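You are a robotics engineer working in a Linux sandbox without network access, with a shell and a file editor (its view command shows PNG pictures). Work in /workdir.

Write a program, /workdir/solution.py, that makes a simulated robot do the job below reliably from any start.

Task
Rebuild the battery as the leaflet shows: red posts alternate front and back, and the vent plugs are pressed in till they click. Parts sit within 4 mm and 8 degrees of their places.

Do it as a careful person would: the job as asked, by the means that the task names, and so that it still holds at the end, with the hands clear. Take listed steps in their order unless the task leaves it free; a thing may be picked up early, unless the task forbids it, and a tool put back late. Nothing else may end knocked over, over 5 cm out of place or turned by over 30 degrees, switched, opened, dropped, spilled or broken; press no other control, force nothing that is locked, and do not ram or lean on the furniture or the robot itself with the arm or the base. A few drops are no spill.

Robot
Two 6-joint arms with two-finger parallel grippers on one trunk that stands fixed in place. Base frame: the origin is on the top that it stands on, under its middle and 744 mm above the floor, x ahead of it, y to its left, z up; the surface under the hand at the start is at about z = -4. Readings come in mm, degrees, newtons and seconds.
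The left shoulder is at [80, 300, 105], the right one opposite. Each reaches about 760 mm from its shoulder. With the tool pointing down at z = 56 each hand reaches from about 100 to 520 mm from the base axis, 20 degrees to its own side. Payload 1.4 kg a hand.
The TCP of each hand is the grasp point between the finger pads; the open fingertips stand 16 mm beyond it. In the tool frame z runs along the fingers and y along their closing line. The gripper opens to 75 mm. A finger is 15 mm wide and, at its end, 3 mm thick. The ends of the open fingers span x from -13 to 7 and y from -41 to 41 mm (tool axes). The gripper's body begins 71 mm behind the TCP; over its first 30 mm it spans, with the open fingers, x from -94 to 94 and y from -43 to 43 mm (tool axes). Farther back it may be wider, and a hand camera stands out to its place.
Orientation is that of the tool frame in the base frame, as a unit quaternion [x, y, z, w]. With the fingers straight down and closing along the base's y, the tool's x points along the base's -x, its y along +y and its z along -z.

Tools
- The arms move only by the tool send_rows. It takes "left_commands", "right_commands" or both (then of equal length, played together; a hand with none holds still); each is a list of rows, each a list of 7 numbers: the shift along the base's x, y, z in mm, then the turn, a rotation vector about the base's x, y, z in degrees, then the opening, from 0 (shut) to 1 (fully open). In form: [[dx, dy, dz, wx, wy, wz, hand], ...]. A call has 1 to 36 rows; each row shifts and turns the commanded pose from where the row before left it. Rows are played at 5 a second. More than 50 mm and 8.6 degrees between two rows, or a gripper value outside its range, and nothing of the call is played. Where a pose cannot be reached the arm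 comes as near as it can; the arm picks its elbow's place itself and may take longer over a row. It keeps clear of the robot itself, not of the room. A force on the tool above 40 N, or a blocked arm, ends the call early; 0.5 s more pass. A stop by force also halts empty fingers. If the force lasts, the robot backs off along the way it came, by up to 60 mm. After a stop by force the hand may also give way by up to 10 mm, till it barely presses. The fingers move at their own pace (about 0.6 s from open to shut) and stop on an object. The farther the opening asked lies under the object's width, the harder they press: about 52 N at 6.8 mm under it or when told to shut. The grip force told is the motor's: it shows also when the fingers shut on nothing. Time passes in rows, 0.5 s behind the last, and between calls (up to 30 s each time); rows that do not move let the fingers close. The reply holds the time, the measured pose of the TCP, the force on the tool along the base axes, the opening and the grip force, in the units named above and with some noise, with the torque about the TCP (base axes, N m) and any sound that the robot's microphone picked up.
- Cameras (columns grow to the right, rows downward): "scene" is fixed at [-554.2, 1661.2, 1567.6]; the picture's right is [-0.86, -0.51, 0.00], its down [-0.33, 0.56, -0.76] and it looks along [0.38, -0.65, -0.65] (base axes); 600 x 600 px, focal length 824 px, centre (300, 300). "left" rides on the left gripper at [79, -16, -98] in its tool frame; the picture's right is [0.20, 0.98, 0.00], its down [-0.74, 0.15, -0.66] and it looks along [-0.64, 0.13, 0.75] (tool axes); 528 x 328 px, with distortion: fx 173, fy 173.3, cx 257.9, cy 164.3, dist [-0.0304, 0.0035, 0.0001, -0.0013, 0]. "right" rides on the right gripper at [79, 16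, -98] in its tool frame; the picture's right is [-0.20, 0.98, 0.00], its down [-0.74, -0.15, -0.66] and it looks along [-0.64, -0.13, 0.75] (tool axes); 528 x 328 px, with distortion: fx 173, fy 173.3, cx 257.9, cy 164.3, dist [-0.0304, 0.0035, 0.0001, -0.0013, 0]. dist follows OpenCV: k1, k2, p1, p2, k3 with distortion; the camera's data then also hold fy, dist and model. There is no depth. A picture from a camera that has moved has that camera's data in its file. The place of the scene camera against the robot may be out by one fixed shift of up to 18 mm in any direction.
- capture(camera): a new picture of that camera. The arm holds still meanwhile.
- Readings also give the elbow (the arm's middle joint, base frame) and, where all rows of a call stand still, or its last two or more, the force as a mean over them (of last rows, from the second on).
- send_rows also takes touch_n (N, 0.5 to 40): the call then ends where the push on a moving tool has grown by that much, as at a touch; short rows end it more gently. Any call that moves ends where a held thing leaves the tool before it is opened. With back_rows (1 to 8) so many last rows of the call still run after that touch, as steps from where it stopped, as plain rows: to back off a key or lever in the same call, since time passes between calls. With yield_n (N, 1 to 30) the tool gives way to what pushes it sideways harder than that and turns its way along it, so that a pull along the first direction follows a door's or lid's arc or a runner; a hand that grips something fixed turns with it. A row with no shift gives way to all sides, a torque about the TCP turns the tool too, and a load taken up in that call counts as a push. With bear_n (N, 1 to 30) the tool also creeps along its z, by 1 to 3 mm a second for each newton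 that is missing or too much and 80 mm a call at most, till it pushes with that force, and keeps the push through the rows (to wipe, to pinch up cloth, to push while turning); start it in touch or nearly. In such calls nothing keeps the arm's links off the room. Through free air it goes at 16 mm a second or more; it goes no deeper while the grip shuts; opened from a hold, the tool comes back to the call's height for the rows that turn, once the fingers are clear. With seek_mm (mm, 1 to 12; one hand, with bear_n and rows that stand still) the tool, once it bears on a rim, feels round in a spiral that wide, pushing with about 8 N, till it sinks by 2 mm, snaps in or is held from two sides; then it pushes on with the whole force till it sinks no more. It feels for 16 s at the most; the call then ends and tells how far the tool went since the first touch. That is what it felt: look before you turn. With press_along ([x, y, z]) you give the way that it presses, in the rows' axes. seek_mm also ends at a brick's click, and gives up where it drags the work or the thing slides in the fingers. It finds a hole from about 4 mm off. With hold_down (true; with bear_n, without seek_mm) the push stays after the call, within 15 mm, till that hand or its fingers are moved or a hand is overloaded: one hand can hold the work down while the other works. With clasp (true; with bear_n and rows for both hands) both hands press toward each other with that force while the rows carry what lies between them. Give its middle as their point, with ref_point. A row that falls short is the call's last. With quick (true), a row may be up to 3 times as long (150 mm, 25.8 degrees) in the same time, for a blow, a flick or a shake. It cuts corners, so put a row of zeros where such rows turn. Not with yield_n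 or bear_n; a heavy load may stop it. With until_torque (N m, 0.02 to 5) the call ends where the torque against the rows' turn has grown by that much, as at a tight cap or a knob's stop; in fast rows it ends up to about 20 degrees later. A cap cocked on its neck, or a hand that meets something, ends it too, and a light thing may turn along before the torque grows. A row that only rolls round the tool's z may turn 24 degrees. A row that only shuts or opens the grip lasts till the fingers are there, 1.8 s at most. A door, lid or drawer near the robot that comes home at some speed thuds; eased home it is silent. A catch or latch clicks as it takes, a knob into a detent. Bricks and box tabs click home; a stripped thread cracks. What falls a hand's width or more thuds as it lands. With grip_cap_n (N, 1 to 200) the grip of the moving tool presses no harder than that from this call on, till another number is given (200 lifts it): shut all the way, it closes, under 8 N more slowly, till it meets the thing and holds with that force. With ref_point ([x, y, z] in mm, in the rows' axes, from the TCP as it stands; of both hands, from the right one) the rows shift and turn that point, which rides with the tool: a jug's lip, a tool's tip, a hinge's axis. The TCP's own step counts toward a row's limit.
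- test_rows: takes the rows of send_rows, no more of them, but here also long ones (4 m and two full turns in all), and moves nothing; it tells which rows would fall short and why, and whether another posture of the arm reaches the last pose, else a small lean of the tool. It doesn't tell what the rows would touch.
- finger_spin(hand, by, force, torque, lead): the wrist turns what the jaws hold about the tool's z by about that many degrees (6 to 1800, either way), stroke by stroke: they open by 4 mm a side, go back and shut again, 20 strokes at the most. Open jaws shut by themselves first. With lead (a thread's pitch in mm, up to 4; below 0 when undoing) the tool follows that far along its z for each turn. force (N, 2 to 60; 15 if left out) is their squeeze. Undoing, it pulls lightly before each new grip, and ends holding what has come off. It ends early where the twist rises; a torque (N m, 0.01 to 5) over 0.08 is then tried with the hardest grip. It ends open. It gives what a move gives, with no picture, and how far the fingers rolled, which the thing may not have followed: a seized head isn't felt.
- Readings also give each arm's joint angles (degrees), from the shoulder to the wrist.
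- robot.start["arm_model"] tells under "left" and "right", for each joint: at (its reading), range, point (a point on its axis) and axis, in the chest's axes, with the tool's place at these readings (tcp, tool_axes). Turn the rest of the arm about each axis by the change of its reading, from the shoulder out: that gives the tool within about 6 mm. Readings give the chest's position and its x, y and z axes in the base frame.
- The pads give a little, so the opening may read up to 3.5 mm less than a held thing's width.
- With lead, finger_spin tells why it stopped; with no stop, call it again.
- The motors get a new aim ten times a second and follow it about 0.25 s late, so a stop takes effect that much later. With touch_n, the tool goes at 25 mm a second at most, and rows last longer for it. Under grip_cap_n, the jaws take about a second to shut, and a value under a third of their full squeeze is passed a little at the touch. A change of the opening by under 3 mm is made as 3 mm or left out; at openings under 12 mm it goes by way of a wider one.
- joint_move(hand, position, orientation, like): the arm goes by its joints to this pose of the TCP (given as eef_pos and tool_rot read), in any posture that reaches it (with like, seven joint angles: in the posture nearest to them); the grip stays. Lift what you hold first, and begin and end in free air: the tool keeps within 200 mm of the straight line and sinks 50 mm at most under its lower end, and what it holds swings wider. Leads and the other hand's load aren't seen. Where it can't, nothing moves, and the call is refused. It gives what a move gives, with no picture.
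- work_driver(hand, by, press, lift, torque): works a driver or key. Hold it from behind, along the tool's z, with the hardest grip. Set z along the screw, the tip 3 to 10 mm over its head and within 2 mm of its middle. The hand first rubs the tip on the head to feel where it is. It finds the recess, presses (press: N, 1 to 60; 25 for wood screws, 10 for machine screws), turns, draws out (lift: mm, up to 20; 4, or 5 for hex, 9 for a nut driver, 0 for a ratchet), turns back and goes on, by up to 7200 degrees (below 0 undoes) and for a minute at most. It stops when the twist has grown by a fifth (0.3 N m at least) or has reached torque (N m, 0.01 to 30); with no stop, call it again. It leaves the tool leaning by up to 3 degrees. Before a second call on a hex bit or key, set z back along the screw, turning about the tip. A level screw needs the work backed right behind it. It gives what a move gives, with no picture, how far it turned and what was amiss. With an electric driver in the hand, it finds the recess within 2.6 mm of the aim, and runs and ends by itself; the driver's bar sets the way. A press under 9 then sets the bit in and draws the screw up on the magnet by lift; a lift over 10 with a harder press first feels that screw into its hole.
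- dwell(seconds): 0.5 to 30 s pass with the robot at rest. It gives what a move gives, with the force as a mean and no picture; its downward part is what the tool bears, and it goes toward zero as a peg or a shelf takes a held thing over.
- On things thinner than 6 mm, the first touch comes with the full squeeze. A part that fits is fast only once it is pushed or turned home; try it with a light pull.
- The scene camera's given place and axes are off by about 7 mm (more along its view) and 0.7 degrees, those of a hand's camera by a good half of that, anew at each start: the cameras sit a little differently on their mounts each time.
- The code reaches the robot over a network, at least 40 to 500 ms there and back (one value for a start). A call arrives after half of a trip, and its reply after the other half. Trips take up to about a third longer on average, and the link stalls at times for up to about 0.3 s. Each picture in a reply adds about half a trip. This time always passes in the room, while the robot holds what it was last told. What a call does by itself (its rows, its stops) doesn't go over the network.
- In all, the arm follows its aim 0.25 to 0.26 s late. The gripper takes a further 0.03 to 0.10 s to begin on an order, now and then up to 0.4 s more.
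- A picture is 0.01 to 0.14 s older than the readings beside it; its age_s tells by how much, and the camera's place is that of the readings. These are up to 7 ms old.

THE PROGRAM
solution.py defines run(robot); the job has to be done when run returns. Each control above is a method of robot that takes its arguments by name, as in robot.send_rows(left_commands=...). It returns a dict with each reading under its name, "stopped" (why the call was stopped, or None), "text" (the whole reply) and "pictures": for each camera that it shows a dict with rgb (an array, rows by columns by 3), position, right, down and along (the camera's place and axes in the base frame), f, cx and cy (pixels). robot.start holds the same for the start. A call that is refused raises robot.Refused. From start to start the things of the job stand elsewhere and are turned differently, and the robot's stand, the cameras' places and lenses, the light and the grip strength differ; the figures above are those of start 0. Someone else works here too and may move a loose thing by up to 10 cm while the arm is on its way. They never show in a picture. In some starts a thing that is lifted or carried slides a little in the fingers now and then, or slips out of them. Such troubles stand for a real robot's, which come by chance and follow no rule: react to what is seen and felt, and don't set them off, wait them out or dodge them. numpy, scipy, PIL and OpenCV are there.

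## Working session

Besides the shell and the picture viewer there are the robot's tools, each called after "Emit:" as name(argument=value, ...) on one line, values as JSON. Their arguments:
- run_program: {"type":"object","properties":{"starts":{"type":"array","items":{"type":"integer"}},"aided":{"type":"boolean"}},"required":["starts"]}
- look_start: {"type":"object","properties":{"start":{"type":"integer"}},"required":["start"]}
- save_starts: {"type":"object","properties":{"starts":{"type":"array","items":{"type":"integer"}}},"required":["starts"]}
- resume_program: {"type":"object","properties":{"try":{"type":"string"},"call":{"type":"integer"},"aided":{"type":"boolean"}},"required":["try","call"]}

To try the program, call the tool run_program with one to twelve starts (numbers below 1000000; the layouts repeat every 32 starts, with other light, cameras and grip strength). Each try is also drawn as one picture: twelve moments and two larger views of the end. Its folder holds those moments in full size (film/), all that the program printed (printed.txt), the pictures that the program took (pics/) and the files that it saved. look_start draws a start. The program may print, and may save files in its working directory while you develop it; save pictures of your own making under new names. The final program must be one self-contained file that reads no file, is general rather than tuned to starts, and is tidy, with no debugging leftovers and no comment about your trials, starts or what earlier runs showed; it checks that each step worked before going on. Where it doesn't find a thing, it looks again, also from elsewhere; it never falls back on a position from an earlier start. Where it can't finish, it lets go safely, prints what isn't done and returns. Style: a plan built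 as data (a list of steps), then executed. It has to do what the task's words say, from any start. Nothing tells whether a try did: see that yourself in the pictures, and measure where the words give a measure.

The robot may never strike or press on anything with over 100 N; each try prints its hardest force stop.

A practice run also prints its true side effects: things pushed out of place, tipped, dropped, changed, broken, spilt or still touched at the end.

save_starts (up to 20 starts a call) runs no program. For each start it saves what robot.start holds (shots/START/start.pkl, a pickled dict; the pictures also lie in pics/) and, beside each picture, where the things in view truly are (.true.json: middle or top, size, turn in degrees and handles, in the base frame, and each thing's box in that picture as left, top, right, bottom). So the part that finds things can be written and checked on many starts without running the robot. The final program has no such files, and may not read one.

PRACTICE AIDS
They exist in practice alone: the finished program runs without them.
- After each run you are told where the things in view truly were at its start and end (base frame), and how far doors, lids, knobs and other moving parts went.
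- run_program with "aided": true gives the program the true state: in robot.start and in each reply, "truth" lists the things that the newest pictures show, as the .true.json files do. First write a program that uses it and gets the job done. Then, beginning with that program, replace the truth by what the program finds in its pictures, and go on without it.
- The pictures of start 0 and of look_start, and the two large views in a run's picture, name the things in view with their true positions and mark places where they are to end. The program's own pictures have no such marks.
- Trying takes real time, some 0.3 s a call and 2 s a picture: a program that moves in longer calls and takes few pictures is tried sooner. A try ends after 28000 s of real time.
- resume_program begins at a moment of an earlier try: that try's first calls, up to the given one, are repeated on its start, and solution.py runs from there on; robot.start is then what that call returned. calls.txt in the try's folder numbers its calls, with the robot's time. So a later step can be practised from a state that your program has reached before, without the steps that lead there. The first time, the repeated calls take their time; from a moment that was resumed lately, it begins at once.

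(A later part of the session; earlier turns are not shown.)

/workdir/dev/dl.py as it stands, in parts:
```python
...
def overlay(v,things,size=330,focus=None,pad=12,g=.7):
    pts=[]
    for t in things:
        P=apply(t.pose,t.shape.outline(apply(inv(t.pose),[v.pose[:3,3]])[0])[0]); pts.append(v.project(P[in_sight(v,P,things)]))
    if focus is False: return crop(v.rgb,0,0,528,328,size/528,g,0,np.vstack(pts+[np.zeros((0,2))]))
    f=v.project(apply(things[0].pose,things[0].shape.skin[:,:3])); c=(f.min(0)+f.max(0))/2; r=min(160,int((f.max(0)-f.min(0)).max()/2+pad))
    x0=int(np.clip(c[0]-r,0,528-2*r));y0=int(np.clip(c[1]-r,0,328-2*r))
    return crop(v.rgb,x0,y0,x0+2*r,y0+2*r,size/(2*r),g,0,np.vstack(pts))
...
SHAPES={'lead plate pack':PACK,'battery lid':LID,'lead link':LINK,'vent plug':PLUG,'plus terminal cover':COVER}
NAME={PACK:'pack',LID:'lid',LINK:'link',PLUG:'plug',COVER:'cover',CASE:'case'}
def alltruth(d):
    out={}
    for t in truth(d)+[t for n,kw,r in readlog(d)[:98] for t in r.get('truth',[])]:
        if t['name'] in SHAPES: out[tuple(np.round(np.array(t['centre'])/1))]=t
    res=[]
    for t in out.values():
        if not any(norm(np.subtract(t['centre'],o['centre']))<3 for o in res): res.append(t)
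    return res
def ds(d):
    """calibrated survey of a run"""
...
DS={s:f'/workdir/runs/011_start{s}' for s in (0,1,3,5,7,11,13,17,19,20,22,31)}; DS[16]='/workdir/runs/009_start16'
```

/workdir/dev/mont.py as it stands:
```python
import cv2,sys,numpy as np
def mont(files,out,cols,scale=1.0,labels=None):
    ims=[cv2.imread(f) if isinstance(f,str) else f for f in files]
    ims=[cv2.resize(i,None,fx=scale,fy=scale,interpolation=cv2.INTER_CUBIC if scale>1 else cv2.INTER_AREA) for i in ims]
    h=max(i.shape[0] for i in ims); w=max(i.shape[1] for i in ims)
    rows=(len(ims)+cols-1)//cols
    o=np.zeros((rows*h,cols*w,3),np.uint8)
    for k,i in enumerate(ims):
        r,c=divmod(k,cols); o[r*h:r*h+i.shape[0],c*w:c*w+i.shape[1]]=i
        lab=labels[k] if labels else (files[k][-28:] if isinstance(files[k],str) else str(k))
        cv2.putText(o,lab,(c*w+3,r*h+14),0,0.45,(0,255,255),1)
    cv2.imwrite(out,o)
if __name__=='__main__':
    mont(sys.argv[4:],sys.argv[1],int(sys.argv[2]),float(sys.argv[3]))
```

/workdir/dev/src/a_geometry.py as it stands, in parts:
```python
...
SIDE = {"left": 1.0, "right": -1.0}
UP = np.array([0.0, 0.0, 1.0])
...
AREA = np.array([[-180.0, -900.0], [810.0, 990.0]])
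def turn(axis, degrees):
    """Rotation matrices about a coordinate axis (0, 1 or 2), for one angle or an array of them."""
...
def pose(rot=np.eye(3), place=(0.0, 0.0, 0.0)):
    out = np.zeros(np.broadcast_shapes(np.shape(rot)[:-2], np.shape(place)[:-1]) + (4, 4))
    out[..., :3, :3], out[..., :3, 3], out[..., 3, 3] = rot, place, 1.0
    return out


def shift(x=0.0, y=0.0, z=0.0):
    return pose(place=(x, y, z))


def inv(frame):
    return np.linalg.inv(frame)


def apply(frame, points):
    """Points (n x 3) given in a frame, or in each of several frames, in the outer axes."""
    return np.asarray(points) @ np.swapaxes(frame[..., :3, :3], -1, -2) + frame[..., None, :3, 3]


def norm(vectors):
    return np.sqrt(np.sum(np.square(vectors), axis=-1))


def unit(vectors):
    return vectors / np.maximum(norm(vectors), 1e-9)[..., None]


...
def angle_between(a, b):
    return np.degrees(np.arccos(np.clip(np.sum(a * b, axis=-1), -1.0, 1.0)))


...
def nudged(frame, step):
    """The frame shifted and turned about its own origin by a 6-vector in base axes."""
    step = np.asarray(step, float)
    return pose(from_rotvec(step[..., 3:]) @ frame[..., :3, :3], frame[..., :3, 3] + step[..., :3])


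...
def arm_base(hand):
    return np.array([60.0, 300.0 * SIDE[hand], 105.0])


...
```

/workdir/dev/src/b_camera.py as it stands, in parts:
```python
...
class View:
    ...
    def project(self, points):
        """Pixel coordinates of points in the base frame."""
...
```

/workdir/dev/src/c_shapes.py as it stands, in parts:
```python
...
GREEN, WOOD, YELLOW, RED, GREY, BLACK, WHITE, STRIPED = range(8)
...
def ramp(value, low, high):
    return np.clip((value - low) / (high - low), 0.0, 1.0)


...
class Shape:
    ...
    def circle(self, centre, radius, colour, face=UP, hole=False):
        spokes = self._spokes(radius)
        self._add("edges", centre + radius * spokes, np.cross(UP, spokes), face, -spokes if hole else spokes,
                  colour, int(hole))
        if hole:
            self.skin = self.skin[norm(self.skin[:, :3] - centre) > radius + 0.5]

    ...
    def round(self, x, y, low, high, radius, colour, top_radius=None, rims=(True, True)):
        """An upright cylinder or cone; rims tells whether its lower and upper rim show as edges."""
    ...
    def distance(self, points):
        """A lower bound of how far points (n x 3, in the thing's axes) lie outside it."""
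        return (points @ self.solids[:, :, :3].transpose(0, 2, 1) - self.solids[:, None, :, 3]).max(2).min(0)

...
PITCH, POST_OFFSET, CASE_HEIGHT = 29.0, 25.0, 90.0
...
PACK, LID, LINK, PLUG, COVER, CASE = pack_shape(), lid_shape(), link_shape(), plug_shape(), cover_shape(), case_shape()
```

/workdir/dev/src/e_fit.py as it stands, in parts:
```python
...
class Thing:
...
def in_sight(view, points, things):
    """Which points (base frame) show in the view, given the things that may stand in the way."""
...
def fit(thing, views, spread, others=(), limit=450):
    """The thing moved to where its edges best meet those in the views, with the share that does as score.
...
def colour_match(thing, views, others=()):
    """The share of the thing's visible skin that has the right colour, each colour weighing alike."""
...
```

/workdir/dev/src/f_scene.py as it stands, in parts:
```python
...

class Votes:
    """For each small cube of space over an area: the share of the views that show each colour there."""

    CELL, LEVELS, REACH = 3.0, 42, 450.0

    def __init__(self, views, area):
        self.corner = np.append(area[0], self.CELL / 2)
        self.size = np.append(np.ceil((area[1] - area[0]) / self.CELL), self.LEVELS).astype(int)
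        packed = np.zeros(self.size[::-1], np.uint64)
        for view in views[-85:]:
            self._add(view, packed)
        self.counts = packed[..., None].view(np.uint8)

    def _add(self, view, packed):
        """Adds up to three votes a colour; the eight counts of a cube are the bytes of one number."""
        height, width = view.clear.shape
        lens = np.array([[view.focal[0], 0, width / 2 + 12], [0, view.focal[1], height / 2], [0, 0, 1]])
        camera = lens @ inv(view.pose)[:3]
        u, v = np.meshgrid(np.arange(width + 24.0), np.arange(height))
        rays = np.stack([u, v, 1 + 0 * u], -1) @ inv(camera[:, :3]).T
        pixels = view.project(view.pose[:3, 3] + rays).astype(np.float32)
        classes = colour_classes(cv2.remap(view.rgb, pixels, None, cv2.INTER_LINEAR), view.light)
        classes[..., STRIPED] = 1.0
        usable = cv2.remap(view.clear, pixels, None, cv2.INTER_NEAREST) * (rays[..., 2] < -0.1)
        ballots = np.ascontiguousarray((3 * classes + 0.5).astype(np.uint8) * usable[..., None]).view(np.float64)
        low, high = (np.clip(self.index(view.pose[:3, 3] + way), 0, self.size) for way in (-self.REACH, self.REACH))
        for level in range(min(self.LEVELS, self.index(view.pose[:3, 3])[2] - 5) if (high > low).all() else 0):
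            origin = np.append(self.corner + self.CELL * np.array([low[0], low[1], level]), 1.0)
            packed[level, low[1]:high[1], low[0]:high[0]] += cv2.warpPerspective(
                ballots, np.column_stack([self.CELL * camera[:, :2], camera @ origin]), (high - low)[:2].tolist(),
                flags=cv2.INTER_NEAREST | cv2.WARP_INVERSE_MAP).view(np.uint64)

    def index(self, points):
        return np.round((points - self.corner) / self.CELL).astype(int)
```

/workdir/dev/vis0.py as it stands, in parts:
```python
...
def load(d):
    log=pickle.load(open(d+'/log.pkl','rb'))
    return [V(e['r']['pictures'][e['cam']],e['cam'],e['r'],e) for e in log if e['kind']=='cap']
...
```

View /workdir/view/a.png

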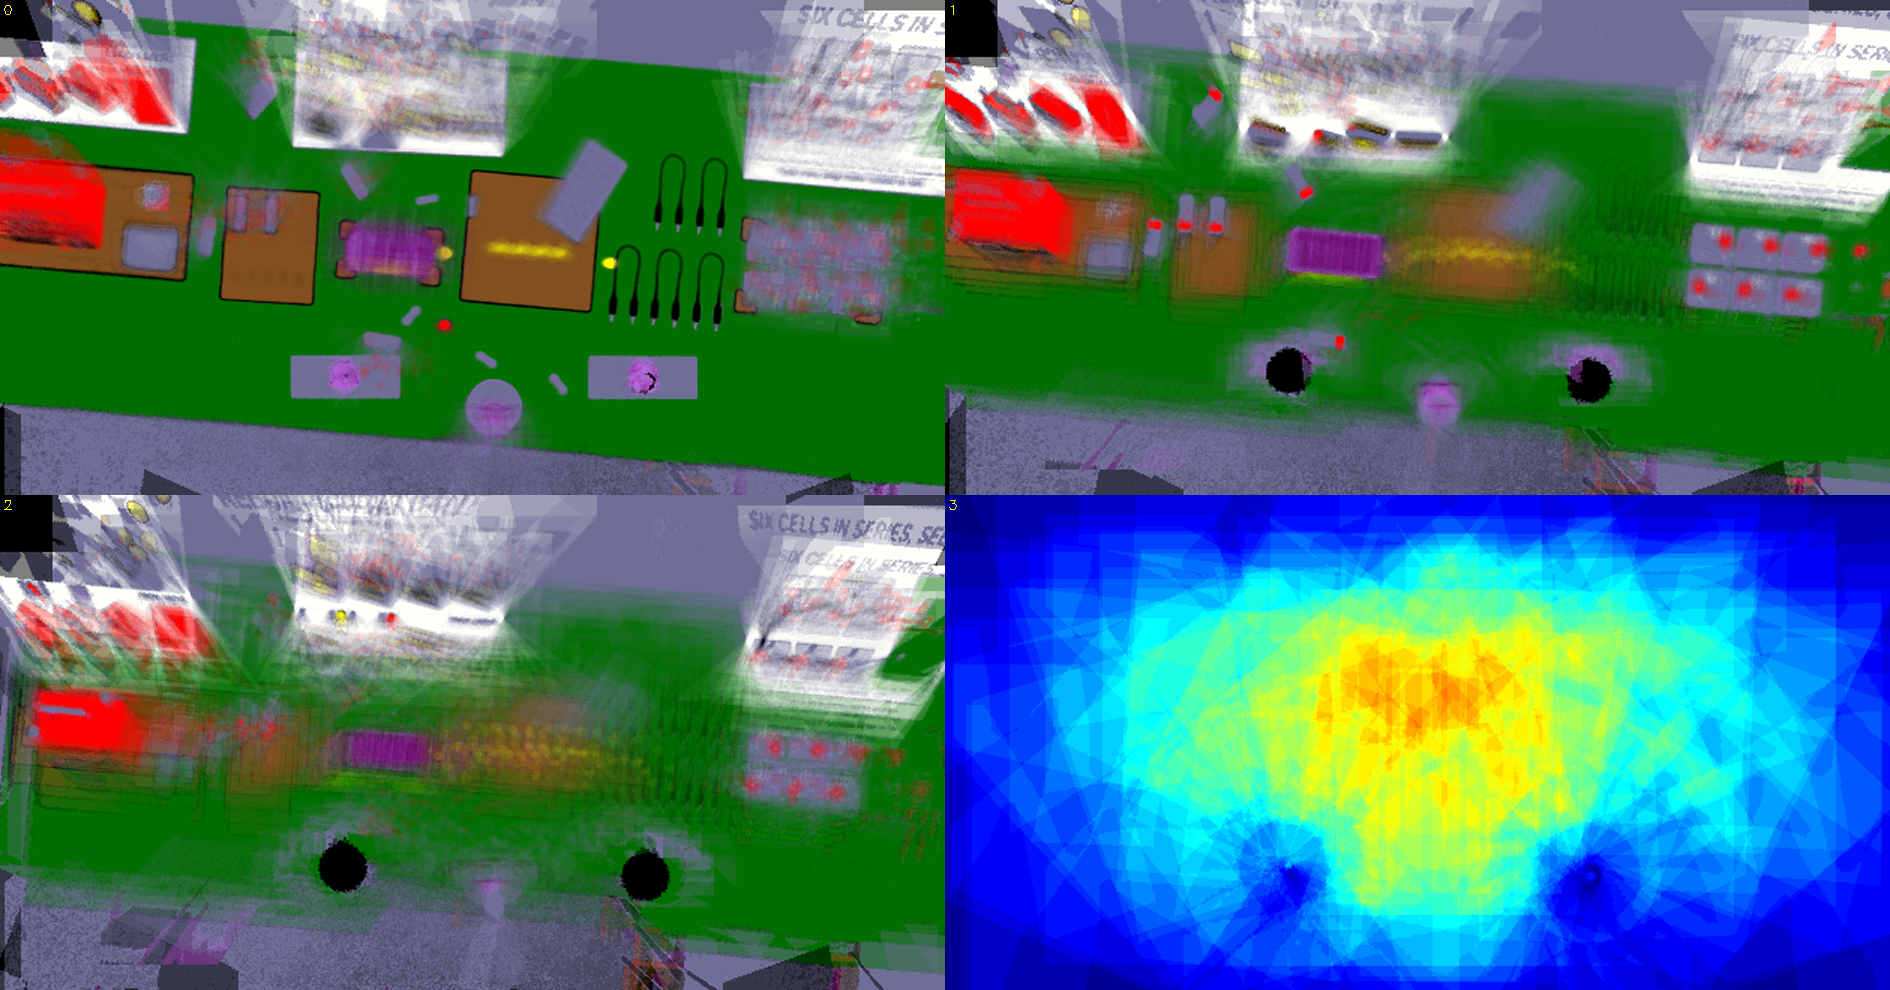

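```bash
cd /workdir/dev; python - <<'E'
import re
s=open('src/f_scene.py').read()
s=s.replace("""        self.counts = packed[..., None].view(np.uint8)
""","""        self.percent = packed[..., None].view(np.uint8)
        for layer in self.percent:
            layer[..., :SEEN] = 100.0 * layer[..., :SEEN] / np.maximum(layer[..., SEEN:], 9)
""").replace("classes[..., STRIPED] = 1.0","classes[..., SEEN] = 1.0")
s=s.replace('''

class Votes:''','''
SEEN = 7


class Votes:''')
s+='''
    def share(self, points, colours):
        x, y, z = np.moveaxis(np.clip(self.index(points), 0, self.size - 1), -1, 0)
        return 0.01 * self.percent[z, y, x, colours]

    def blobs(self, colour, width, top, least):
        """Places, clearest first, where a patch of the colour about so wide stands out below the top."""
        cells = 2 * round(width / self.CELL / 2) - 1
        share = self.percent[:round(top / self.CELL), :, :, colour].astype(np.int16)
        contrast = np.array([cv2.blur(layer, (cells, cells)) - cv2.blur(layer, (3 * cells + 4,) * 2) for layer in 10 * share])
        contrast = ndimage.uniform_filter1d(contrast, 3, axis=0)
        peaks = (contrast == ndimage.maximum_filter(contrast, (9, cells + 2, cells + 2))) & (contrast > 1000 * least)
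        found = []
        for place in (np.argwhere(peaks)[:, ::-1] * self.CELL + self.corner)[np.argsort(-contrast[peaks])]:
            if all(norm(place - other) > 0.8 * width for other in found):
                found.append(place)
        return found

    def likeness(self, shape, poses, probes):
        """How well, at each pose, the colours end where the shape's skin is."""
        colours = np.where(probes[:, 6] == STRIPED, GREY, probes[:, 6]).astype(int)
        points, normals = apply(poses, probes[:, :3]), probes[:, 3:6] @ poses[:, :3, :3].transpose(0, 2, 1)
        weights = ramp(normals[..., 2], -0.7, -0.3) / np.bincount(colours)[colours] ** 0.8
        contrast = self.share(points - 1.5 * normals, colours) - 0.7 * self.share(points + 5.0 * normals, colours)
        lowest = points[..., 2].min(1)
        return np.sum(contrast * weights, 1) / weights.sum(1) - 0.03 * np.maximum(np.abs(lowest - 9.0) - 10.0, 0.0)


@dataclass(frozen=True)
class Kind:
    """A kind of part: a mark by which it is spotted, and the ways in which it can rest."""
    name: str
    count: int
    colour: int
    mark: tuple
    mark_width: float
    mark_top: float
    rests: tuple
    lean: float


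STANDING, UPSIDE_DOWN = (np.eye(3),), (turn(0, 180.0),)
ON_FACE, ON_SIDE = (turn(1, 90.0), turn(1, -90.0)), (turn(0, 90.0), turn(0, -90.0))
KINDS = {
    CASE: Kind("case", 1, BLACK, (0.0, 0.0, -20.0), 70.0, 100.0, STANDING, 0.0),
    LID: Kind("lid", 1, GREY, (0.0, 0.0, -3.0), 70.0, 45.0, STANDING, 5.0),
    PACK: Kind("plate pack", 6, RED, (0.0, POST_OFFSET, 19.0), 12.0, 105.0, STANDING + ON_FACE + ON_SIDE, 12.0),
    PLUG: Kind("vent plug", 6, YELLOW, (0.0, 0.0, 3.0), 14.0, 60.0, STANDING + UPSIDE_DOWN + ON_SIDE, 6.0),
    COVER: Kind("plus cover", 1, RED, (0.0, 0.0, 0.0), 14.0, 60.0, STANDING + UPSIDE_DOWN + ON_SIDE, 6.0),
    LINK: Kind("link", 5, GREY, (0.0, 0.0, 0.0), 12.0, 30.0, STANDING + ON_SIDE[:1], 6.0),
}


def likely_poses(votes, shape, mark_place):
    """For each way of resting, the pose with its mark near this place that suits the votes best."""
    kind, chance = KINDS[shape], np.random.default_rng(0)
    rarity = np.bincount(shape.skin[:, 6].astype(int))[shape.skin[:, 6].astype(int)] ** -0.6
    probes = shape.skin[chance.choice(len(rarity), min(len(rarity), 130), False, rarity / rarity.sum())]
    spread = np.array([0.3 * kind.mark_width] * 3 + [kind.lean, kind.lean, 12.0])
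    found = []
    for rest in kind.rests:
        marks = pose(turn(2, np.arange(0.0, 360.0, 10.0)) @ rest, mark_place)
        for scale in (1.0, 1.0, 0.7, 0.45, 0.25):
            marks = np.vstack([marks, nudged(marks[np.arange(100) % len(marks)], scale * spread * chance.normal(size=(100, 6)))])
            poses = marks @ shift(*-np.array(kind.mark))
            scores = votes.likeness(shape, poses, probes)
            marks = marks[np.argsort(-scores)[:round(10 * scale)]]
            if scores.max() < 0.2:
                break
        found.append(Thing(shape, poses[np.argmax(scores)], scores.max()))
    return found


def nearest_views(views, place, count, things=()):
    """The nearest views that show the place, from as different directions as may be."""
    views = [view for view in views if in_sight(view, place[None], things)[0]]
    sights = np.array([view.pose[:3, 3] - place for view in views]).reshape(-1, 3)
    cost, chosen = norm(sights), []
    for _ in range(min(count, len(views))):
        best = np.argmin(cost)
        chosen.append(views[best])
        cost = cost + 150.0 * ramp(-angle_between(unit(sights), unit(sights[best])), -25.0, 0.0)
        cost[best] = np.inf
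    return chosen
'''
open('src/f_scene.py','w').write(s)
E
cat > q3.py <<'E'
from dl import *
for s in map(int,sys.argv[1:]):
  vs,cal,G=ds(s); tr=alltruth(DS[s])
  t=time.time(); V=Votes(vs,AREA); print('==',s,time.time()-t)
  for sh,k in KINDS.items():
    t=time.time(); seeds=V.blobs(k.colour,k.mark_width,k.mark_top,.25); t1=time.time()
    c=[max(likely_poses(V,sh,p),key=lambda t:t.score) for p in seeds]; t2=time.time()
    o=np.argsort([-x.score for x in c]); print(k.name,len(seeds),'%.1f %.1f'%(t1-t,t2-t1)); out=[]; done=[]
    for i in o:
        x=c[i]
        if any(norm(x.place-p)<10 for p in done): continue
        done.append(x.place)
        if len(done)>k.count+4: break
        w=nearest_views(vs,x.place,10); f=fit(x,w,[3,3,3,k.lean/2+.01,k.lean/2+.01,6]); cm=colour_match(f,w)
        d=min([norm(apply(G,[f.place])[0]-t['centre']) for t in tr if SHAPES[t['name']] is sh]+[999])
        out.append('%s#%d %.2f/%.2f/%.2f%s'%('*' if d<8 else '',i,x.score,f.score,cm,'' if d<2.5 else ' d%.0f'%d if d<20 else str(f.place.round().astype(int))))
    print('   ',' | '.join(out))
E
python q3.py 0 5
```

```text
== 0 3.41544508934021
case 5 0.2 0.0
    #1 0.14/0.19/0.53[308 267 103] | #0 0.13/0.20/0.56[303 176 104] | #2 0.03/0.13/0.10[ -8 -14  97] | #3 -0.40/0.00/0.00[ 83 294  75] | #4 -0.69/0.11/0.14[  78 -303   66]
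lid 41 0.1 0.3
    #5 0.36/0.30/0.93 d14 | #10 0.34/0.24/0.99[ 487 -593   21] | #7 0.33/0.08/0.89[-259 -911   38] | #38 0.33/0.21/0.97[ 472 -709   23] | #20 0.33/0.15/0.98[796 531  32]
plate pack 107 0.2 1.8
    *#9 0.58/0.68/0.91 | *#8 0.56/0.67/0.93 | *#2 0.54/0.66/0.95 | *#10 0.54/0.66/0.95 | *#6 0.51/0.61/0.91 | *#4 0.50/0.67/0.95 | #63 0.45/0.30/0.70[589 925  73] | #46 0.41/0.27/0.83[651 814  74] | #21 0.41/0.35/0.79[ 306 -731   68] | #18 0.41/0.32/0.82[ 224 -693   64]
vent plug 11 0.1 0.2
    *#0 0.79/0.79/0.96 | *#2 0.78/0.77/0.96 | *#1 0.78/0.77/0.98 | *#3 0.78/0.76/0.96 | *#4 0.71/0.70/0.95 d4 | *#9 0.42/0.58/0.64 | #10 0.08/0.17/0.26[305 -75  30] | #6 -0.05/0.27/0.40[533 135  45] | #7 -0.15/0.24/0.08[536 209  37] | #5 -0.23/0.31/0.25[531 162  48]
plus cover 49 0.1 0.7
    *#2 0.81/0.89/0.85 | #8 0.55/0.42/0.67[597 964  34] | #13 0.55/0.31/0.91[563 696  24] | #15 0.54/0.35/0.91[421 773  29] | #9 0.51/0.33/0.85[316 781  32]
link 284 0.2 3.3
    *#8 0.73/0.64/0.88 | *#3 0.73/0.56/0.88 d5 | *#4 0.72/0.67/0.85 | *#11 0.71/0.67/0.92 | *#1 0.69/0.65/0.89 | #20 0.65/0.49/0.96[550 684  10] | #29 0.60/0.43/0.95[545 636  13] | #79 0.58/0.29/0.93[ 18 211   1] | #28 0.56/0.29/0.96[  18 -211    1]
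== 5 2.821061372756958
case 6 0.2 0.0
    #1 0.12/0.18/0.53[270 132 106] | #0 0.11/0.23/0.59[284  54 101] | #3 0.03/0.11/0.10[-26 -13  92] | #2 -0.31/0.00/0.00[ 83 294  78] | #5 -0.40/0.04/0.04[  74 -905   73]
lid 43 0.1 0.3
    *#4 0.38/0.77/0.99 | #13 0.35/0.27/0.96[ 673 -640   20] | #3 0.35/0.22/0.85[  54 -278   21] | #23 0.34/0.25/0.94[ 750 -577   19] | #10 0.34/0.18/0.99[-217  893   48]
plate pack 99 0.2 1.6
    *#13 0.61/0.76/0.92 | *#2 0.60/0.75/0.94 | *#4 0.57/0.70/0.95 | *#7 0.52/0.74/0.94 | *#5 0.52/0.70/0.95 | *#0 0.48/0.71/0.94 | #33 0.44/0.31/0.77[341 932  48] | #23 0.43/0.41/0.83[ 539 -838   62] | #20 0.43/0.35/0.75[ 441 -818   62] | #66 0.42/0.26/0.81[348 938  66]
vent plug 8 0.1 0.2
    #1 0.81/0.80/0.98[ 372 -247   19] | #0 0.81/0.80/0.97[ 379 -287   19] | #3 0.79/0.76/0.97[ 364 -209   19] | *#2 0.78/0.82/0.97 | *#4 0.78/0.78/0.94 | *#5 0.69/0.62/0.90 d7 | #6 -0.19/0.26/0.30[545  79  47] | #7 -0.25/0.22/0.06[541 136  38]
plus cover 43 0.1 0.6
    *#3 0.78/0.61/0.90 | #7 0.58/0.47/0.77[352 888  33] | #12 0.57/0.37/0.91[394 621  24] | #6 0.53/0.40/0.59[391 688  27] | #21 0.49/0.30/0.91[401 585  20]
link 347 0.4 4.3
    *#24 0.73/0.73/0.86 | *#4 0.73/0.70/0.91 | *#18 0.71/0.77/0.93 | *#2 0.71/0.74/0.94 | #6 0.61/0.38/0.77[386 588   9] | #3 0.60/0.37/0.76[381 609   9] | #13 0.59/0.35/0.81[460 267  12] | #212 0.57/0.30/0.93[ 20 211   5] | #121 0.57/0.46/0.62[118 504  26]
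```

```bash
cd /workdir/dev; python - <<'E'
s=open('src/f_scene.py').read()
s=s.replace("""        self.percent = packed[..., None].view(np.uint8)
        for layer in self.percent:
            layer[..., :SEEN] = 100.0 * layer[..., :SEEN] / np.maximum(layer[..., SEEN:], 9)
""","""        self.percent = packed[..., None].view(np.uint8)
        self.seen = self.percent[..., ANY] // 3
        for layer in self.percent:
            layer[:] = 100.0 * layer / np.maximum(layer[..., ANY:], 9)
            layer[..., ANY] -= np.minimum(layer[..., GREEN] + layer[..., WOOD], layer[..., ANY])
""").replace("classes[..., SEEN] = 1.0","classes[..., ANY] = 1.0").replace("SEEN = 7\n\n","")
s=s.replace("np.where(probes[:, 6] == STRIPED, GREY, probes[:, 6])","np.where(probes[:, 6] == BLACK, ANY, probes[:, 6])")
s=s.replace("""    spread = np.array([0.3 * kind.mark_width] * 3 + [kind.lean, kind.lean, 12.0])
""","""    spread = np.array([0.3 * kind.mark_width] * 2 + [4.0, kind.lean, kind.lean, 12.0])
    if shape is CASE:
        spread[2], mark_place = 0.0, np.append(mark_place[:2], CASE_HEIGHT)
""").replace("(0.0, 0.0, -20.0), 70.0","(0.0, 0.0, 0.0), 70.0").replace("for scale in (1.0, 1.0, 0.7, 0.45, 0.25):","for scale in (1.0, 1.0, 0.7, 0.45, 0.25, 0.12):").replace("scores.max() < 0.2:","scores.max() < 0.15:")
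s+='''

def refined(thing, views, others, doubt=1.0):
    """The thing fitted to the views, coarsely and then finely, and scored by its edges and colours."""
    lean = KINDS[thing.shape].lean
    spread = np.array([3.0, 3.0, 3.0 + 0.04 * thing.shape.radius, 0.6 * lean, 0.6 * lean, 6.0]) + 0.01
    for share in (doubt, 0.5):
        thing = fit(thing, views, share * spread, others)
    thing.score *= min(1.0, 0.3 + colour_match(thing, views, others))
    return thing


def overlap(a, b):
    """Whether one thing's middle lies in the other."""
    return any(one.shape.distance(apply(inv(one.pose), [other.place]))[0] < 4.0 for one, other in ((a, b), (b, a)))


def find_parts(votes, views, shape, count, known):
    """Up to count parts of this shape that the views show, the surest first, apart from the known things."""
    kind = KINDS[shape]
    guesses = [likely_poses(votes, shape, place) for place in votes.blobs(kind.colour, kind.mark_width, kind.mark_top, 0.25)[:150]]
    guesses = sorted((guess for each in guesses for guess in each if guess.score > max(g.score for g in each) - 0.15),
                     key=lambda guess: -guess.score)
    tried, found, spots = [], [], 0
    for guess in guesses:
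        alike = [other for other in tried if norm(other.place - guess.place) < 0.6 * shape.radius]
        if len(alike) >= 4 or (not alike and spots >= count + 7) or any(overlap(guess, other) for other in known):
            continue
        spots += not alike
        tried.append(guess)
        found.append(refined(guess, nearest_views(views, guess.place, 8, known), known))
    kept = []
    for thing in sorted(found, key=lambda thing: -thing.score):
        if thing.score > 0.3 and not any(overlap(thing, other) for other in known + kept):
            kept.append(thing)
    return kept[:count + 2]
'''
open('src/f_scene.py','w').write(s)
s=open('src/c_shapes.py').read().replace('STRIPED','ANY'); open('src/c_shapes.py','w').write(s)
E
cat > q3.py <<'E'
from dl import *
for s in map(int,sys.argv[1:]):
  vs,cal,G=ds(s); tr=alltruth(DS[s])
  t=time.time(); V=Votes(vs,AREA); known=[]; o=''
  for sh,k in KINDS.items():
    c=find_parts(V,vs,sh,k.count,known); known+=c[:k.count]; out=[]
    for f in c:
        d,tl=min([(norm(apply(G,[f.place])[0]-t['centre']),t['tilt']) for t in tr if SHAPES[t['name']] is sh]+[(999,0)]); ti=angle_between(f.pose[:3,2],UP)
        out.append('%s%.2f%s%s'%('*' if d<12 else '',f.score,'' if d<2.5 or d>12 else ' d%.0f'%d,' t%.0f/%.0f'%(ti,tl) if (abs(ti-tl)>6 or tl>6)and d<12 else ''))
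    o+='\n  '+k.name+' '+' '.join(out[:k.count])+' || '+' '.join(out[k.count:])
  print('==',s,'%.0fs'%(time.time()-t),o,flush=True)
  pickle.dump([(NAME[t.shape],t.pose,t.score) for t in known],open(DS[s]+'/things.pkl','wb'))
E
python q3.py 0 1 3 5 7 11 > o1 & python q3.py 13 17 19 20 22 31 16 > o2; wait; cat o1 o2
```

```text
== 0 44s 
  case 0.59 || 
  lid *0.69 t7/7 || 
  plate pack *0.69 *0.68 *0.67 *0.67 *0.67 *0.64 || 0.37 0.34
  vent plug *0.83 t7/0 *0.82 *0.78 *0.78 *0.77 *0.75 t87/90 || 
  plus cover *0.91 || 0.50 0.46
  link *0.69 t10/0 *0.68 *0.67 *0.66 *0.66 || 0.51 0.49
== 1 46s 
  case 0.64 || 
  lid *0.81 || 
  plate pack *0.74 *0.74 *0.73 *0.72 *0.72 *0.67 t69/72 || 0.41 0.36
  vent plug *0.87 *0.87 *0.86 *0.85 0.84 *0.82 || 
  plus cover *0.94 || 0.54 0.48
  link *0.81 *0.80 t14/14 *0.79 *0.77 *0.77 || 0.59 0.54
== 3 40s 
  case 0.54 || 
  lid *0.72 t7/7 || 
  plate pack *0.63 *0.62 t91/90 *0.61 *0.61 t8/8 *0.61 *0.59 || 0.42 0.38
  vent plug *0.82 *0.80 *0.79 0.78 0.77 0.76 || 
  plus cover *0.91 || 0.48 0.44
  link *0.74 *0.70 *0.67 *0.66 *0.64 || 0.49 0.41
== 5 39s 
  case 0.64 || 
  lid *0.77 || 
  plate pack *0.77 *0.76 *0.73 *0.71 t90/90 *0.71 *0.70 || 0.44 0.39
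  vent plug *0.83 0.82 *0.82 0.80 0.78 *0.73 t89/90 || 0.30
  plus cover *0.81 t88/88 || 0.54 0.50
  link *0.76 *0.75 *0.74 t11/11 *0.70 0.53 || 0.50 0.46
== 7 38s 
  case 0.53 || 
  lid *0.67 t8/8 || 
  plate pack *0.70 *0.69 *0.67 *0.65 *0.63 *0.62 t80/80 || 0.34 0.33
  vent plug *0.81 d5 t7/143 0.80 *0.79 *0.79 *0.77 0.76 || 
  plus cover *0.90 || 0.61 0.56
  link *0.69 *0.68 *0.67 *0.66 *0.65 || 0.53 0.48
== 11 44s 
  case 0.64 || 
  lid *0.79 t7/7 || 
  plate pack *0.73 *0.72 *0.71 *0.69 *0.69 *0.68 t71/72 || 0.48 0.39
  vent plug *0.85 *0.84 0.83 0.83 *0.82 0.77 || 0.31
  plus cover *0.95 || 0.55 0.54
  link *0.81 *0.79 *0.78 *0.78 *0.75 || 0.61 0.53
== 13 40s 
  case 0.63 || 
  lid *0.75 || 
  plate pack *0.71 *0.70 *0.69 t91/90 *0.68 *0.68 *0.64 || 0.40 0.38
  vent plug *0.82 *0.81 *0.80 *0.79 *0.78 *0.77 || 
  plus cover *0.92 || 0.52 0.44
  link *0.71 *0.71 t11/13 *0.70 *0.67 t13/14 0.56 || 0.55 0.53
== 17 35s 
  case 0.57 || 
  lid *0.71 || 
  plate pack *0.62 *0.62 *0.61 *0.58 *0.57 *0.57 || 0.33 0.30
  vent plug *0.80 *0.76 *0.76 *0.76 *0.76 0.75 || 
  plus cover *0.90 || 0.50 0.38
  link *0.68 *0.67 *0.67 *0.66 0.52 || 0.45 0.42
== 19 40s 
  case 0.61 || 
  lid  || 
  plate pack *0.70 t80/77 *0.70 *0.69 *0.68 *0.67 *0.65 || 0.38 0.34
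  vent plug *0.80 *0.79 *0.79 0.78 *0.77 0.76 || 
  plus cover *0.95 || 0.56 0.52
  link *0.80 *0.77 *0.73 *0.72 0.52 || 0.48 0.45
== 20 42s 
  case 0.58 || 
  lid *0.70 || 
  plate pack *0.70 *0.69 *0.69 *0.67 *0.67 *0.66 || 0.34 0.33
  vent plug *0.78 *0.78 *0.78 0.77 0.76 0.76 || 
  plus cover *0.88 || 0.53 0.46
  link *0.73 *0.69 *0.67 *0.65 *0.61 t92/90 || 0.52 0.47
== 22 39s 
  case 0.66 || 
  lid *0.81 t7/7 || 
  plate pack *0.75 t91/90 *0.73 *0.72 *0.70 *0.70 *0.67 || 0.39 0.39
  vent plug *0.84 *0.84 0.83 *0.82 *0.81 d9 t7/180 0.81 || 
  plus cover *0.91 || 0.52 0.51
  link *0.82 *0.82 *0.81 *0.79 *0.77 || 0.51 0.50
== 31 39s 
  case 0.53 || 
  lid *0.73 || 
  plate pack *0.62 *0.62 *0.62 t70/72 *0.61 *0.60 *0.60 || 0.42 0.38
  vent plug 0.81 0.80 *0.76 *0.75 d3 t74/90 0.75 *0.75 || 
  plus cover *0.89 || 0.49 0.48
  link *0.69 t9/0 *0.66 *0.64 *0.64 *0.64 || 0.58 0.55
== 16 36s 
  case 0.65 || 
  lid *0.79 || 0.33 0.32
  plate pack *0.73 *0.72 *0.72 *0.71 *0.71 *0.70 || 0.39 0.39
  vent plug *0.84 0.84 *0.83 *0.82 0.81 *0.80 || 
  plus cover 0.95 || 0.53 0.53
  link *0.78 *0.76 *0.76 *0.75 *0.74 || 0.59 0.51
```

```bash
cd /workdir/dev; cat >> dl.py <<'E'
BYNAME={v:k for k,v in NAME.items()}
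def things_of(s): return [Thing(BYNAME[n],p,sc) for n,p,sc in pickle.load(open(DS[s]+'/things.pkl','rb'))]
def ortho(vs,z=6,area=((-60,-700),(720,800)),cell=1.6,things=()):
    area=np.array(area,float); x,y=np.meshgrid(np.arange(area[1,0],area[0,0],-cell),np.arange(area[1,1],area[0,1],-cell),indexing='ij'); P=np.stack([x,y,0*x+z],-1).astype(np.float32)
    acc=np.zeros(P.shape,np.float32); W=np.zeros(x.shape,np.float32)
    for v in vs:
        px=v.project(P).astype(np.float32); w=cv2.remap(v.clear,px,None,0)*(250/norm(P-v.pose[:3,3]))**14
        acc+=cv2.remap(v.rgb,px,None,1)*w[...,None]; W+=w
    im=np.ascontiguousarray((255*(acc/(W[...,None]+1e-30)/255)**.8).astype(np.uint8)[...,::-1])
    for t in things:
        p=((area[1]-t.place[:2])/cell)[::-1].astype(int); cv2.circle(im,tuple(p.tolist()),int(min(t.shape.radius,40)/cell)+3,(255,0,255),1)
    return im
E
cat > q4.py <<'E'
from dl import *
ims=[]
for s in map(int,sys.argv[1:]):
  vs,cal,G=ds(s); ims.append(ortho(vs,things=things_of(s)))
  print(s,[(t['name'][-4:],t['centre'],t['tilt']) for t in alltruth(DS[s]) if 'li' in t['name']])
mont(ims,'/workdir/view/a.png',2,1,sys.argv[1:])
E
python q4.py 5 13 17 19
```

```text
5 [(' lid', [456.0, -170.0, 18.0], 0), ('link', [183.0, -79.0, -2.0], 0), ('link', [386.0, 87.0, -2.0], 0), ('link', [192.0, -242.0, -2.0], 0), ('link', [354.0, -332.0, 2.0], 11), ('link', [260.0, -47.0, -2.0], 0)]
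13 [(' lid', [445.0, -14.0, 24.0], 0), ('link', [316.0, 146.0, 8.0], 13), ('link', [108.0, -44.0, 4.0], 0), ('link', [233.0, 28.0, 7.0], 14), ('link', [285.0, 0.0, 10.0], 0), ('link', [447.0, 287.0, 4.0], 0)]
17 [(' lid', [406.0, 330.0, 15.0], 5), ('link', [420.0, 298.0, 6.0], 5), ('link', [150.0, 473.0, 1.0], 0), ('link', [451.0, 69.0, 7.0], 0), ('link', [494.0, 157.0, 1.0], 0), ('link', [213.0, 442.0, 1.0], 0)]
19 [(' lid', [450.0, 124.0, 19.0], 2), ('link', [234.0, 343.0, 0.0], 0), ('link', [164.0, 4.0, 0.0], 0), ('link', [120.0, 235.0, 0.0], 0), ('link', [194.0, 238.0, 0.0], 0)]
```

View /workdir/view/a.png

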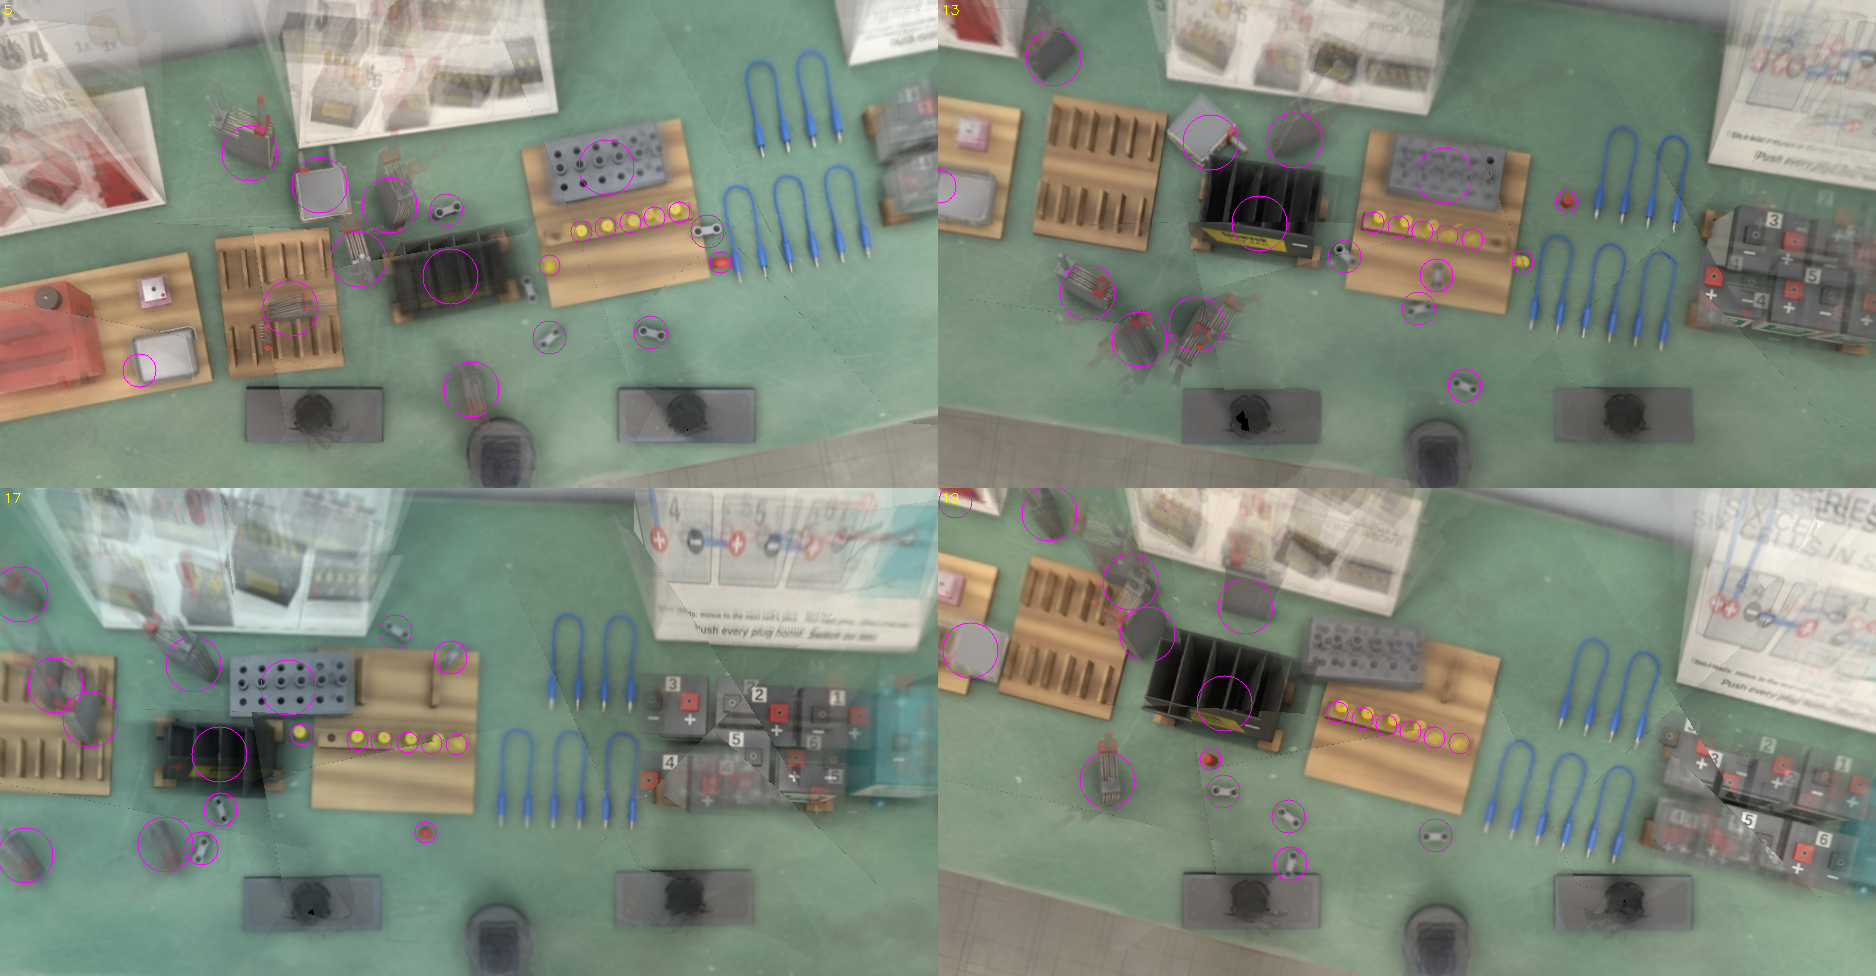

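```bash
cd /workdir/dev; python - <<'E'
s=open('src/f_scene.py').read()
s=s.replace("""        classes[..., ANY] = 1.0
""","""        classes[..., GREY] *= 1.0 - np.maximum(classes[..., WHITE], 0.6 * classes[..., BLACK])
        classes[..., ANY] = 1.0
""")
s=s.replace("""layer[..., WOOD], layer[..., ANY])
""","""layer[..., WOOD], layer[..., ANY])
        self.places = np.mgrid[:self.size[0], :self.size[1]].T * self.CELL + area[0]
        bare = ndimage.binary_opening(self.percent[1, ..., GREEN] + self.percent[1, ..., WOOD] > 55, iterations=2)
        in_reach = np.min([norm(self.places - arm_base(hand)[:2]) for hand in SIDE], 0) < 780.0
        self.worth_a_look = (ndimage.distance_transform_edt(~bare) * self.CELL < 90.0) & in_reach
""")
s=s.replace("""& (contrast > 1000 * least)
""","""& (contrast > 1000 * least)
        peaks &= self.worth_a_look
""")
s=s.replace("kind.mark_top, 0.25)[:150]","kind.mark_top, 0.2)[:200]")
s=s.replace("""        found.append(refined(guess, nearest_views(views, guess.place, 8, known), known))
""","""        found.append(refined(guess, nearest_views(views, guess.place, 8, known), known))
        found[-1].lk = guess.score
""")
open('src/f_scene.py','w').write(s)
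s=open('q3.py').read().replace("'%s%.2f%s%s'%('*' if d<12 else '',f.score,","'%s%.2f/%.2f%s%s'%('*' if d<12 else '',f.score,f.lk,").replace("    o+=","    if sh in (LINK,LID): o+=")
open('q3.py','w').write(s)
E
python q3.py 0 1 3 5 7 11 > o1 & python q3.py 13 17 19 20 22 31 16 > o2; wait; cat o1 o2
```

```text
== 0 39s 
  lid *0.69/0.43 t7/7 || 
  link *0.70/0.74 t6/0 *0.68/0.72 *0.66/0.73 t8/0 *0.65/0.70 t11/0 *0.64/0.71 d3 t11/0 || 0.51/0.53 0.36/0.50
== 1 43s 
  lid *0.79/0.40 || 0.31/0.29
  link *0.81/0.74 *0.80/0.75 t17/14 *0.79/0.74 *0.77/0.71 *0.76/0.72 || 0.63/0.54 0.53/0.54
== 3 41s 
  lid *0.72/0.41 t7/7 || 0.31/0.28
  link *0.74/0.74 t7/0 *0.70/0.72 *0.67/0.61 *0.67/0.74 0.65/0.60 || *0.65/0.69 0.61/0.56
== 5 43s 
  lid *0.77/0.43 || 0.33/0.34
  link *0.76/0.74 *0.75/0.72 *0.74/0.73 t11/11 *0.70/0.72 0.52/0.53 || 0.44/0.52 0.36/0.55
== 7 44s 
  lid *0.68/0.44 t8/8 || 
  link *0.68/0.69 *0.68/0.77 *0.68/0.69 *0.67/0.74 *0.64/0.66 t8/0 || 0.50/0.55 0.41/0.51
== 11 42s 
  lid *0.78/0.43 t7/7 || 
  link *0.81/0.72 *0.79/0.75 *0.78/0.65 *0.77/0.65 *0.76/0.75 || 0.68/0.54 0.56/0.55
== 13 38s 
  lid *0.76/0.40 || 
  link *0.71/0.75 *0.69/0.72 *0.67/0.71 t13/14 *0.66/0.63 d4 t8/13 0.65/0.55 || 0.56/0.55 0.53/0.57
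== 17 32s 
  lid *0.72/0.41 || 
  link *0.67/0.76 *0.67/0.72 *0.67/0.72 *0.67/0.76 0.59/0.57 || 0.38/0.55 0.38/0.53
== 19 42s 
  lid *0.78/0.42 || 
  link *0.80/0.76 *0.77/0.74 *0.73/0.75 *0.72/0.62 0.60/0.53 || 0.54/0.55 0.41/0.54
== 20 42s 
  lid *0.70/0.43 || 
  link *0.73/0.72 *0.70/0.71 *0.67/0.75 *0.65/0.73 *0.61/0.68 t93/90 || 0.52/0.57 0.42/0.55
== 22 43s 
  lid *0.81/0.43 t7/7 || 
  link *0.82/0.75 *0.81/0.75 *0.80/0.68 *0.79/0.74 *0.77/0.73 || 0.51/0.57 0.40/0.54
== 31 38s 
  lid *0.75/0.40 || 0.34/0.30
  link *0.69/0.68 t11/0 *0.66/0.71 d3 t7/0 *0.64/0.70 *0.64/0.72 *0.63/0.73 || 0.60/0.56 0.59/0.59
== 16 38s 
  lid *0.80/0.40 || 0.33/0.32
  link *0.78/0.75 *0.77/0.72 *0.76/0.70 *0.76/0.73 *0.75/0.76 || 0.61/0.55 0.43/0.58
```

```bash
cd /workdir/dev; cat > q5.py <<'E'
from dl import *
ims=[];lab=[]
for s in (5,13,3,11):
  vs,cal,G=ds(s); tr=alltruth(DS[s]); V=Votes(vs,AREA); known=[t for t in things_of(s) if t.shape is not LINK]
  t0=time.time(); c=find_parts(V,vs,LINK,5,known); seeds=V.blobs(GREY,12,30,.2); print(time.time()-t0,len(seeds))
  P=[apply(inv(G),[t['centre']])[0] for t in tr if 'link' in t['name']]
  for p in P:
    if min(norm(f.place-p) for f in c)>6:
        i=np.argmin(norm(np.array(seeds)-p)); g=likely_poses(V,LINK,seeds[i]); print(s,'missed',p,i,seeds[i],[(x.place.round(),round(x.score,2)) for x in g])
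        w=nearest_views(vs,p,8,known); f=refined(g[0],w,known); print(f.score)
        for v in w[:3]: ims.append(overlay(v,[f]+known,200)); lab.append('miss%d'%s)
  for f in c:
    if min(norm(f.place-p) for p in P)>6:
        ims.append(overlay(nearest_views(vs,f.place,8,known)[0],[f]+known,200)); lab.append('%d %.2f'%(s,f.score))
mont(ims,'/workdir/view/a.png',8,1,lab)
E
python q5.py
```

```text
10.174054145812988 424
5 missed [256.87 -47.58   6.  ] 47 [240.  -54.   10.5] [(array([256., -47.,  13.]), np.float64(0.53)), (array([258., -48.,  12.]), np.float64(0.52))]
0.7556926012039185
9.163673877716064 359
13 missed [440.67 290.06   6.  ] 192 [438.  273.   10.5] [(array([441., 292.,   9.]), np.float64(0.4)), (array([441., 290.,  12.]), np.float64(0.4))]
0.7773194909095764
10.304733037948608 424
10.076120853424072 345
```

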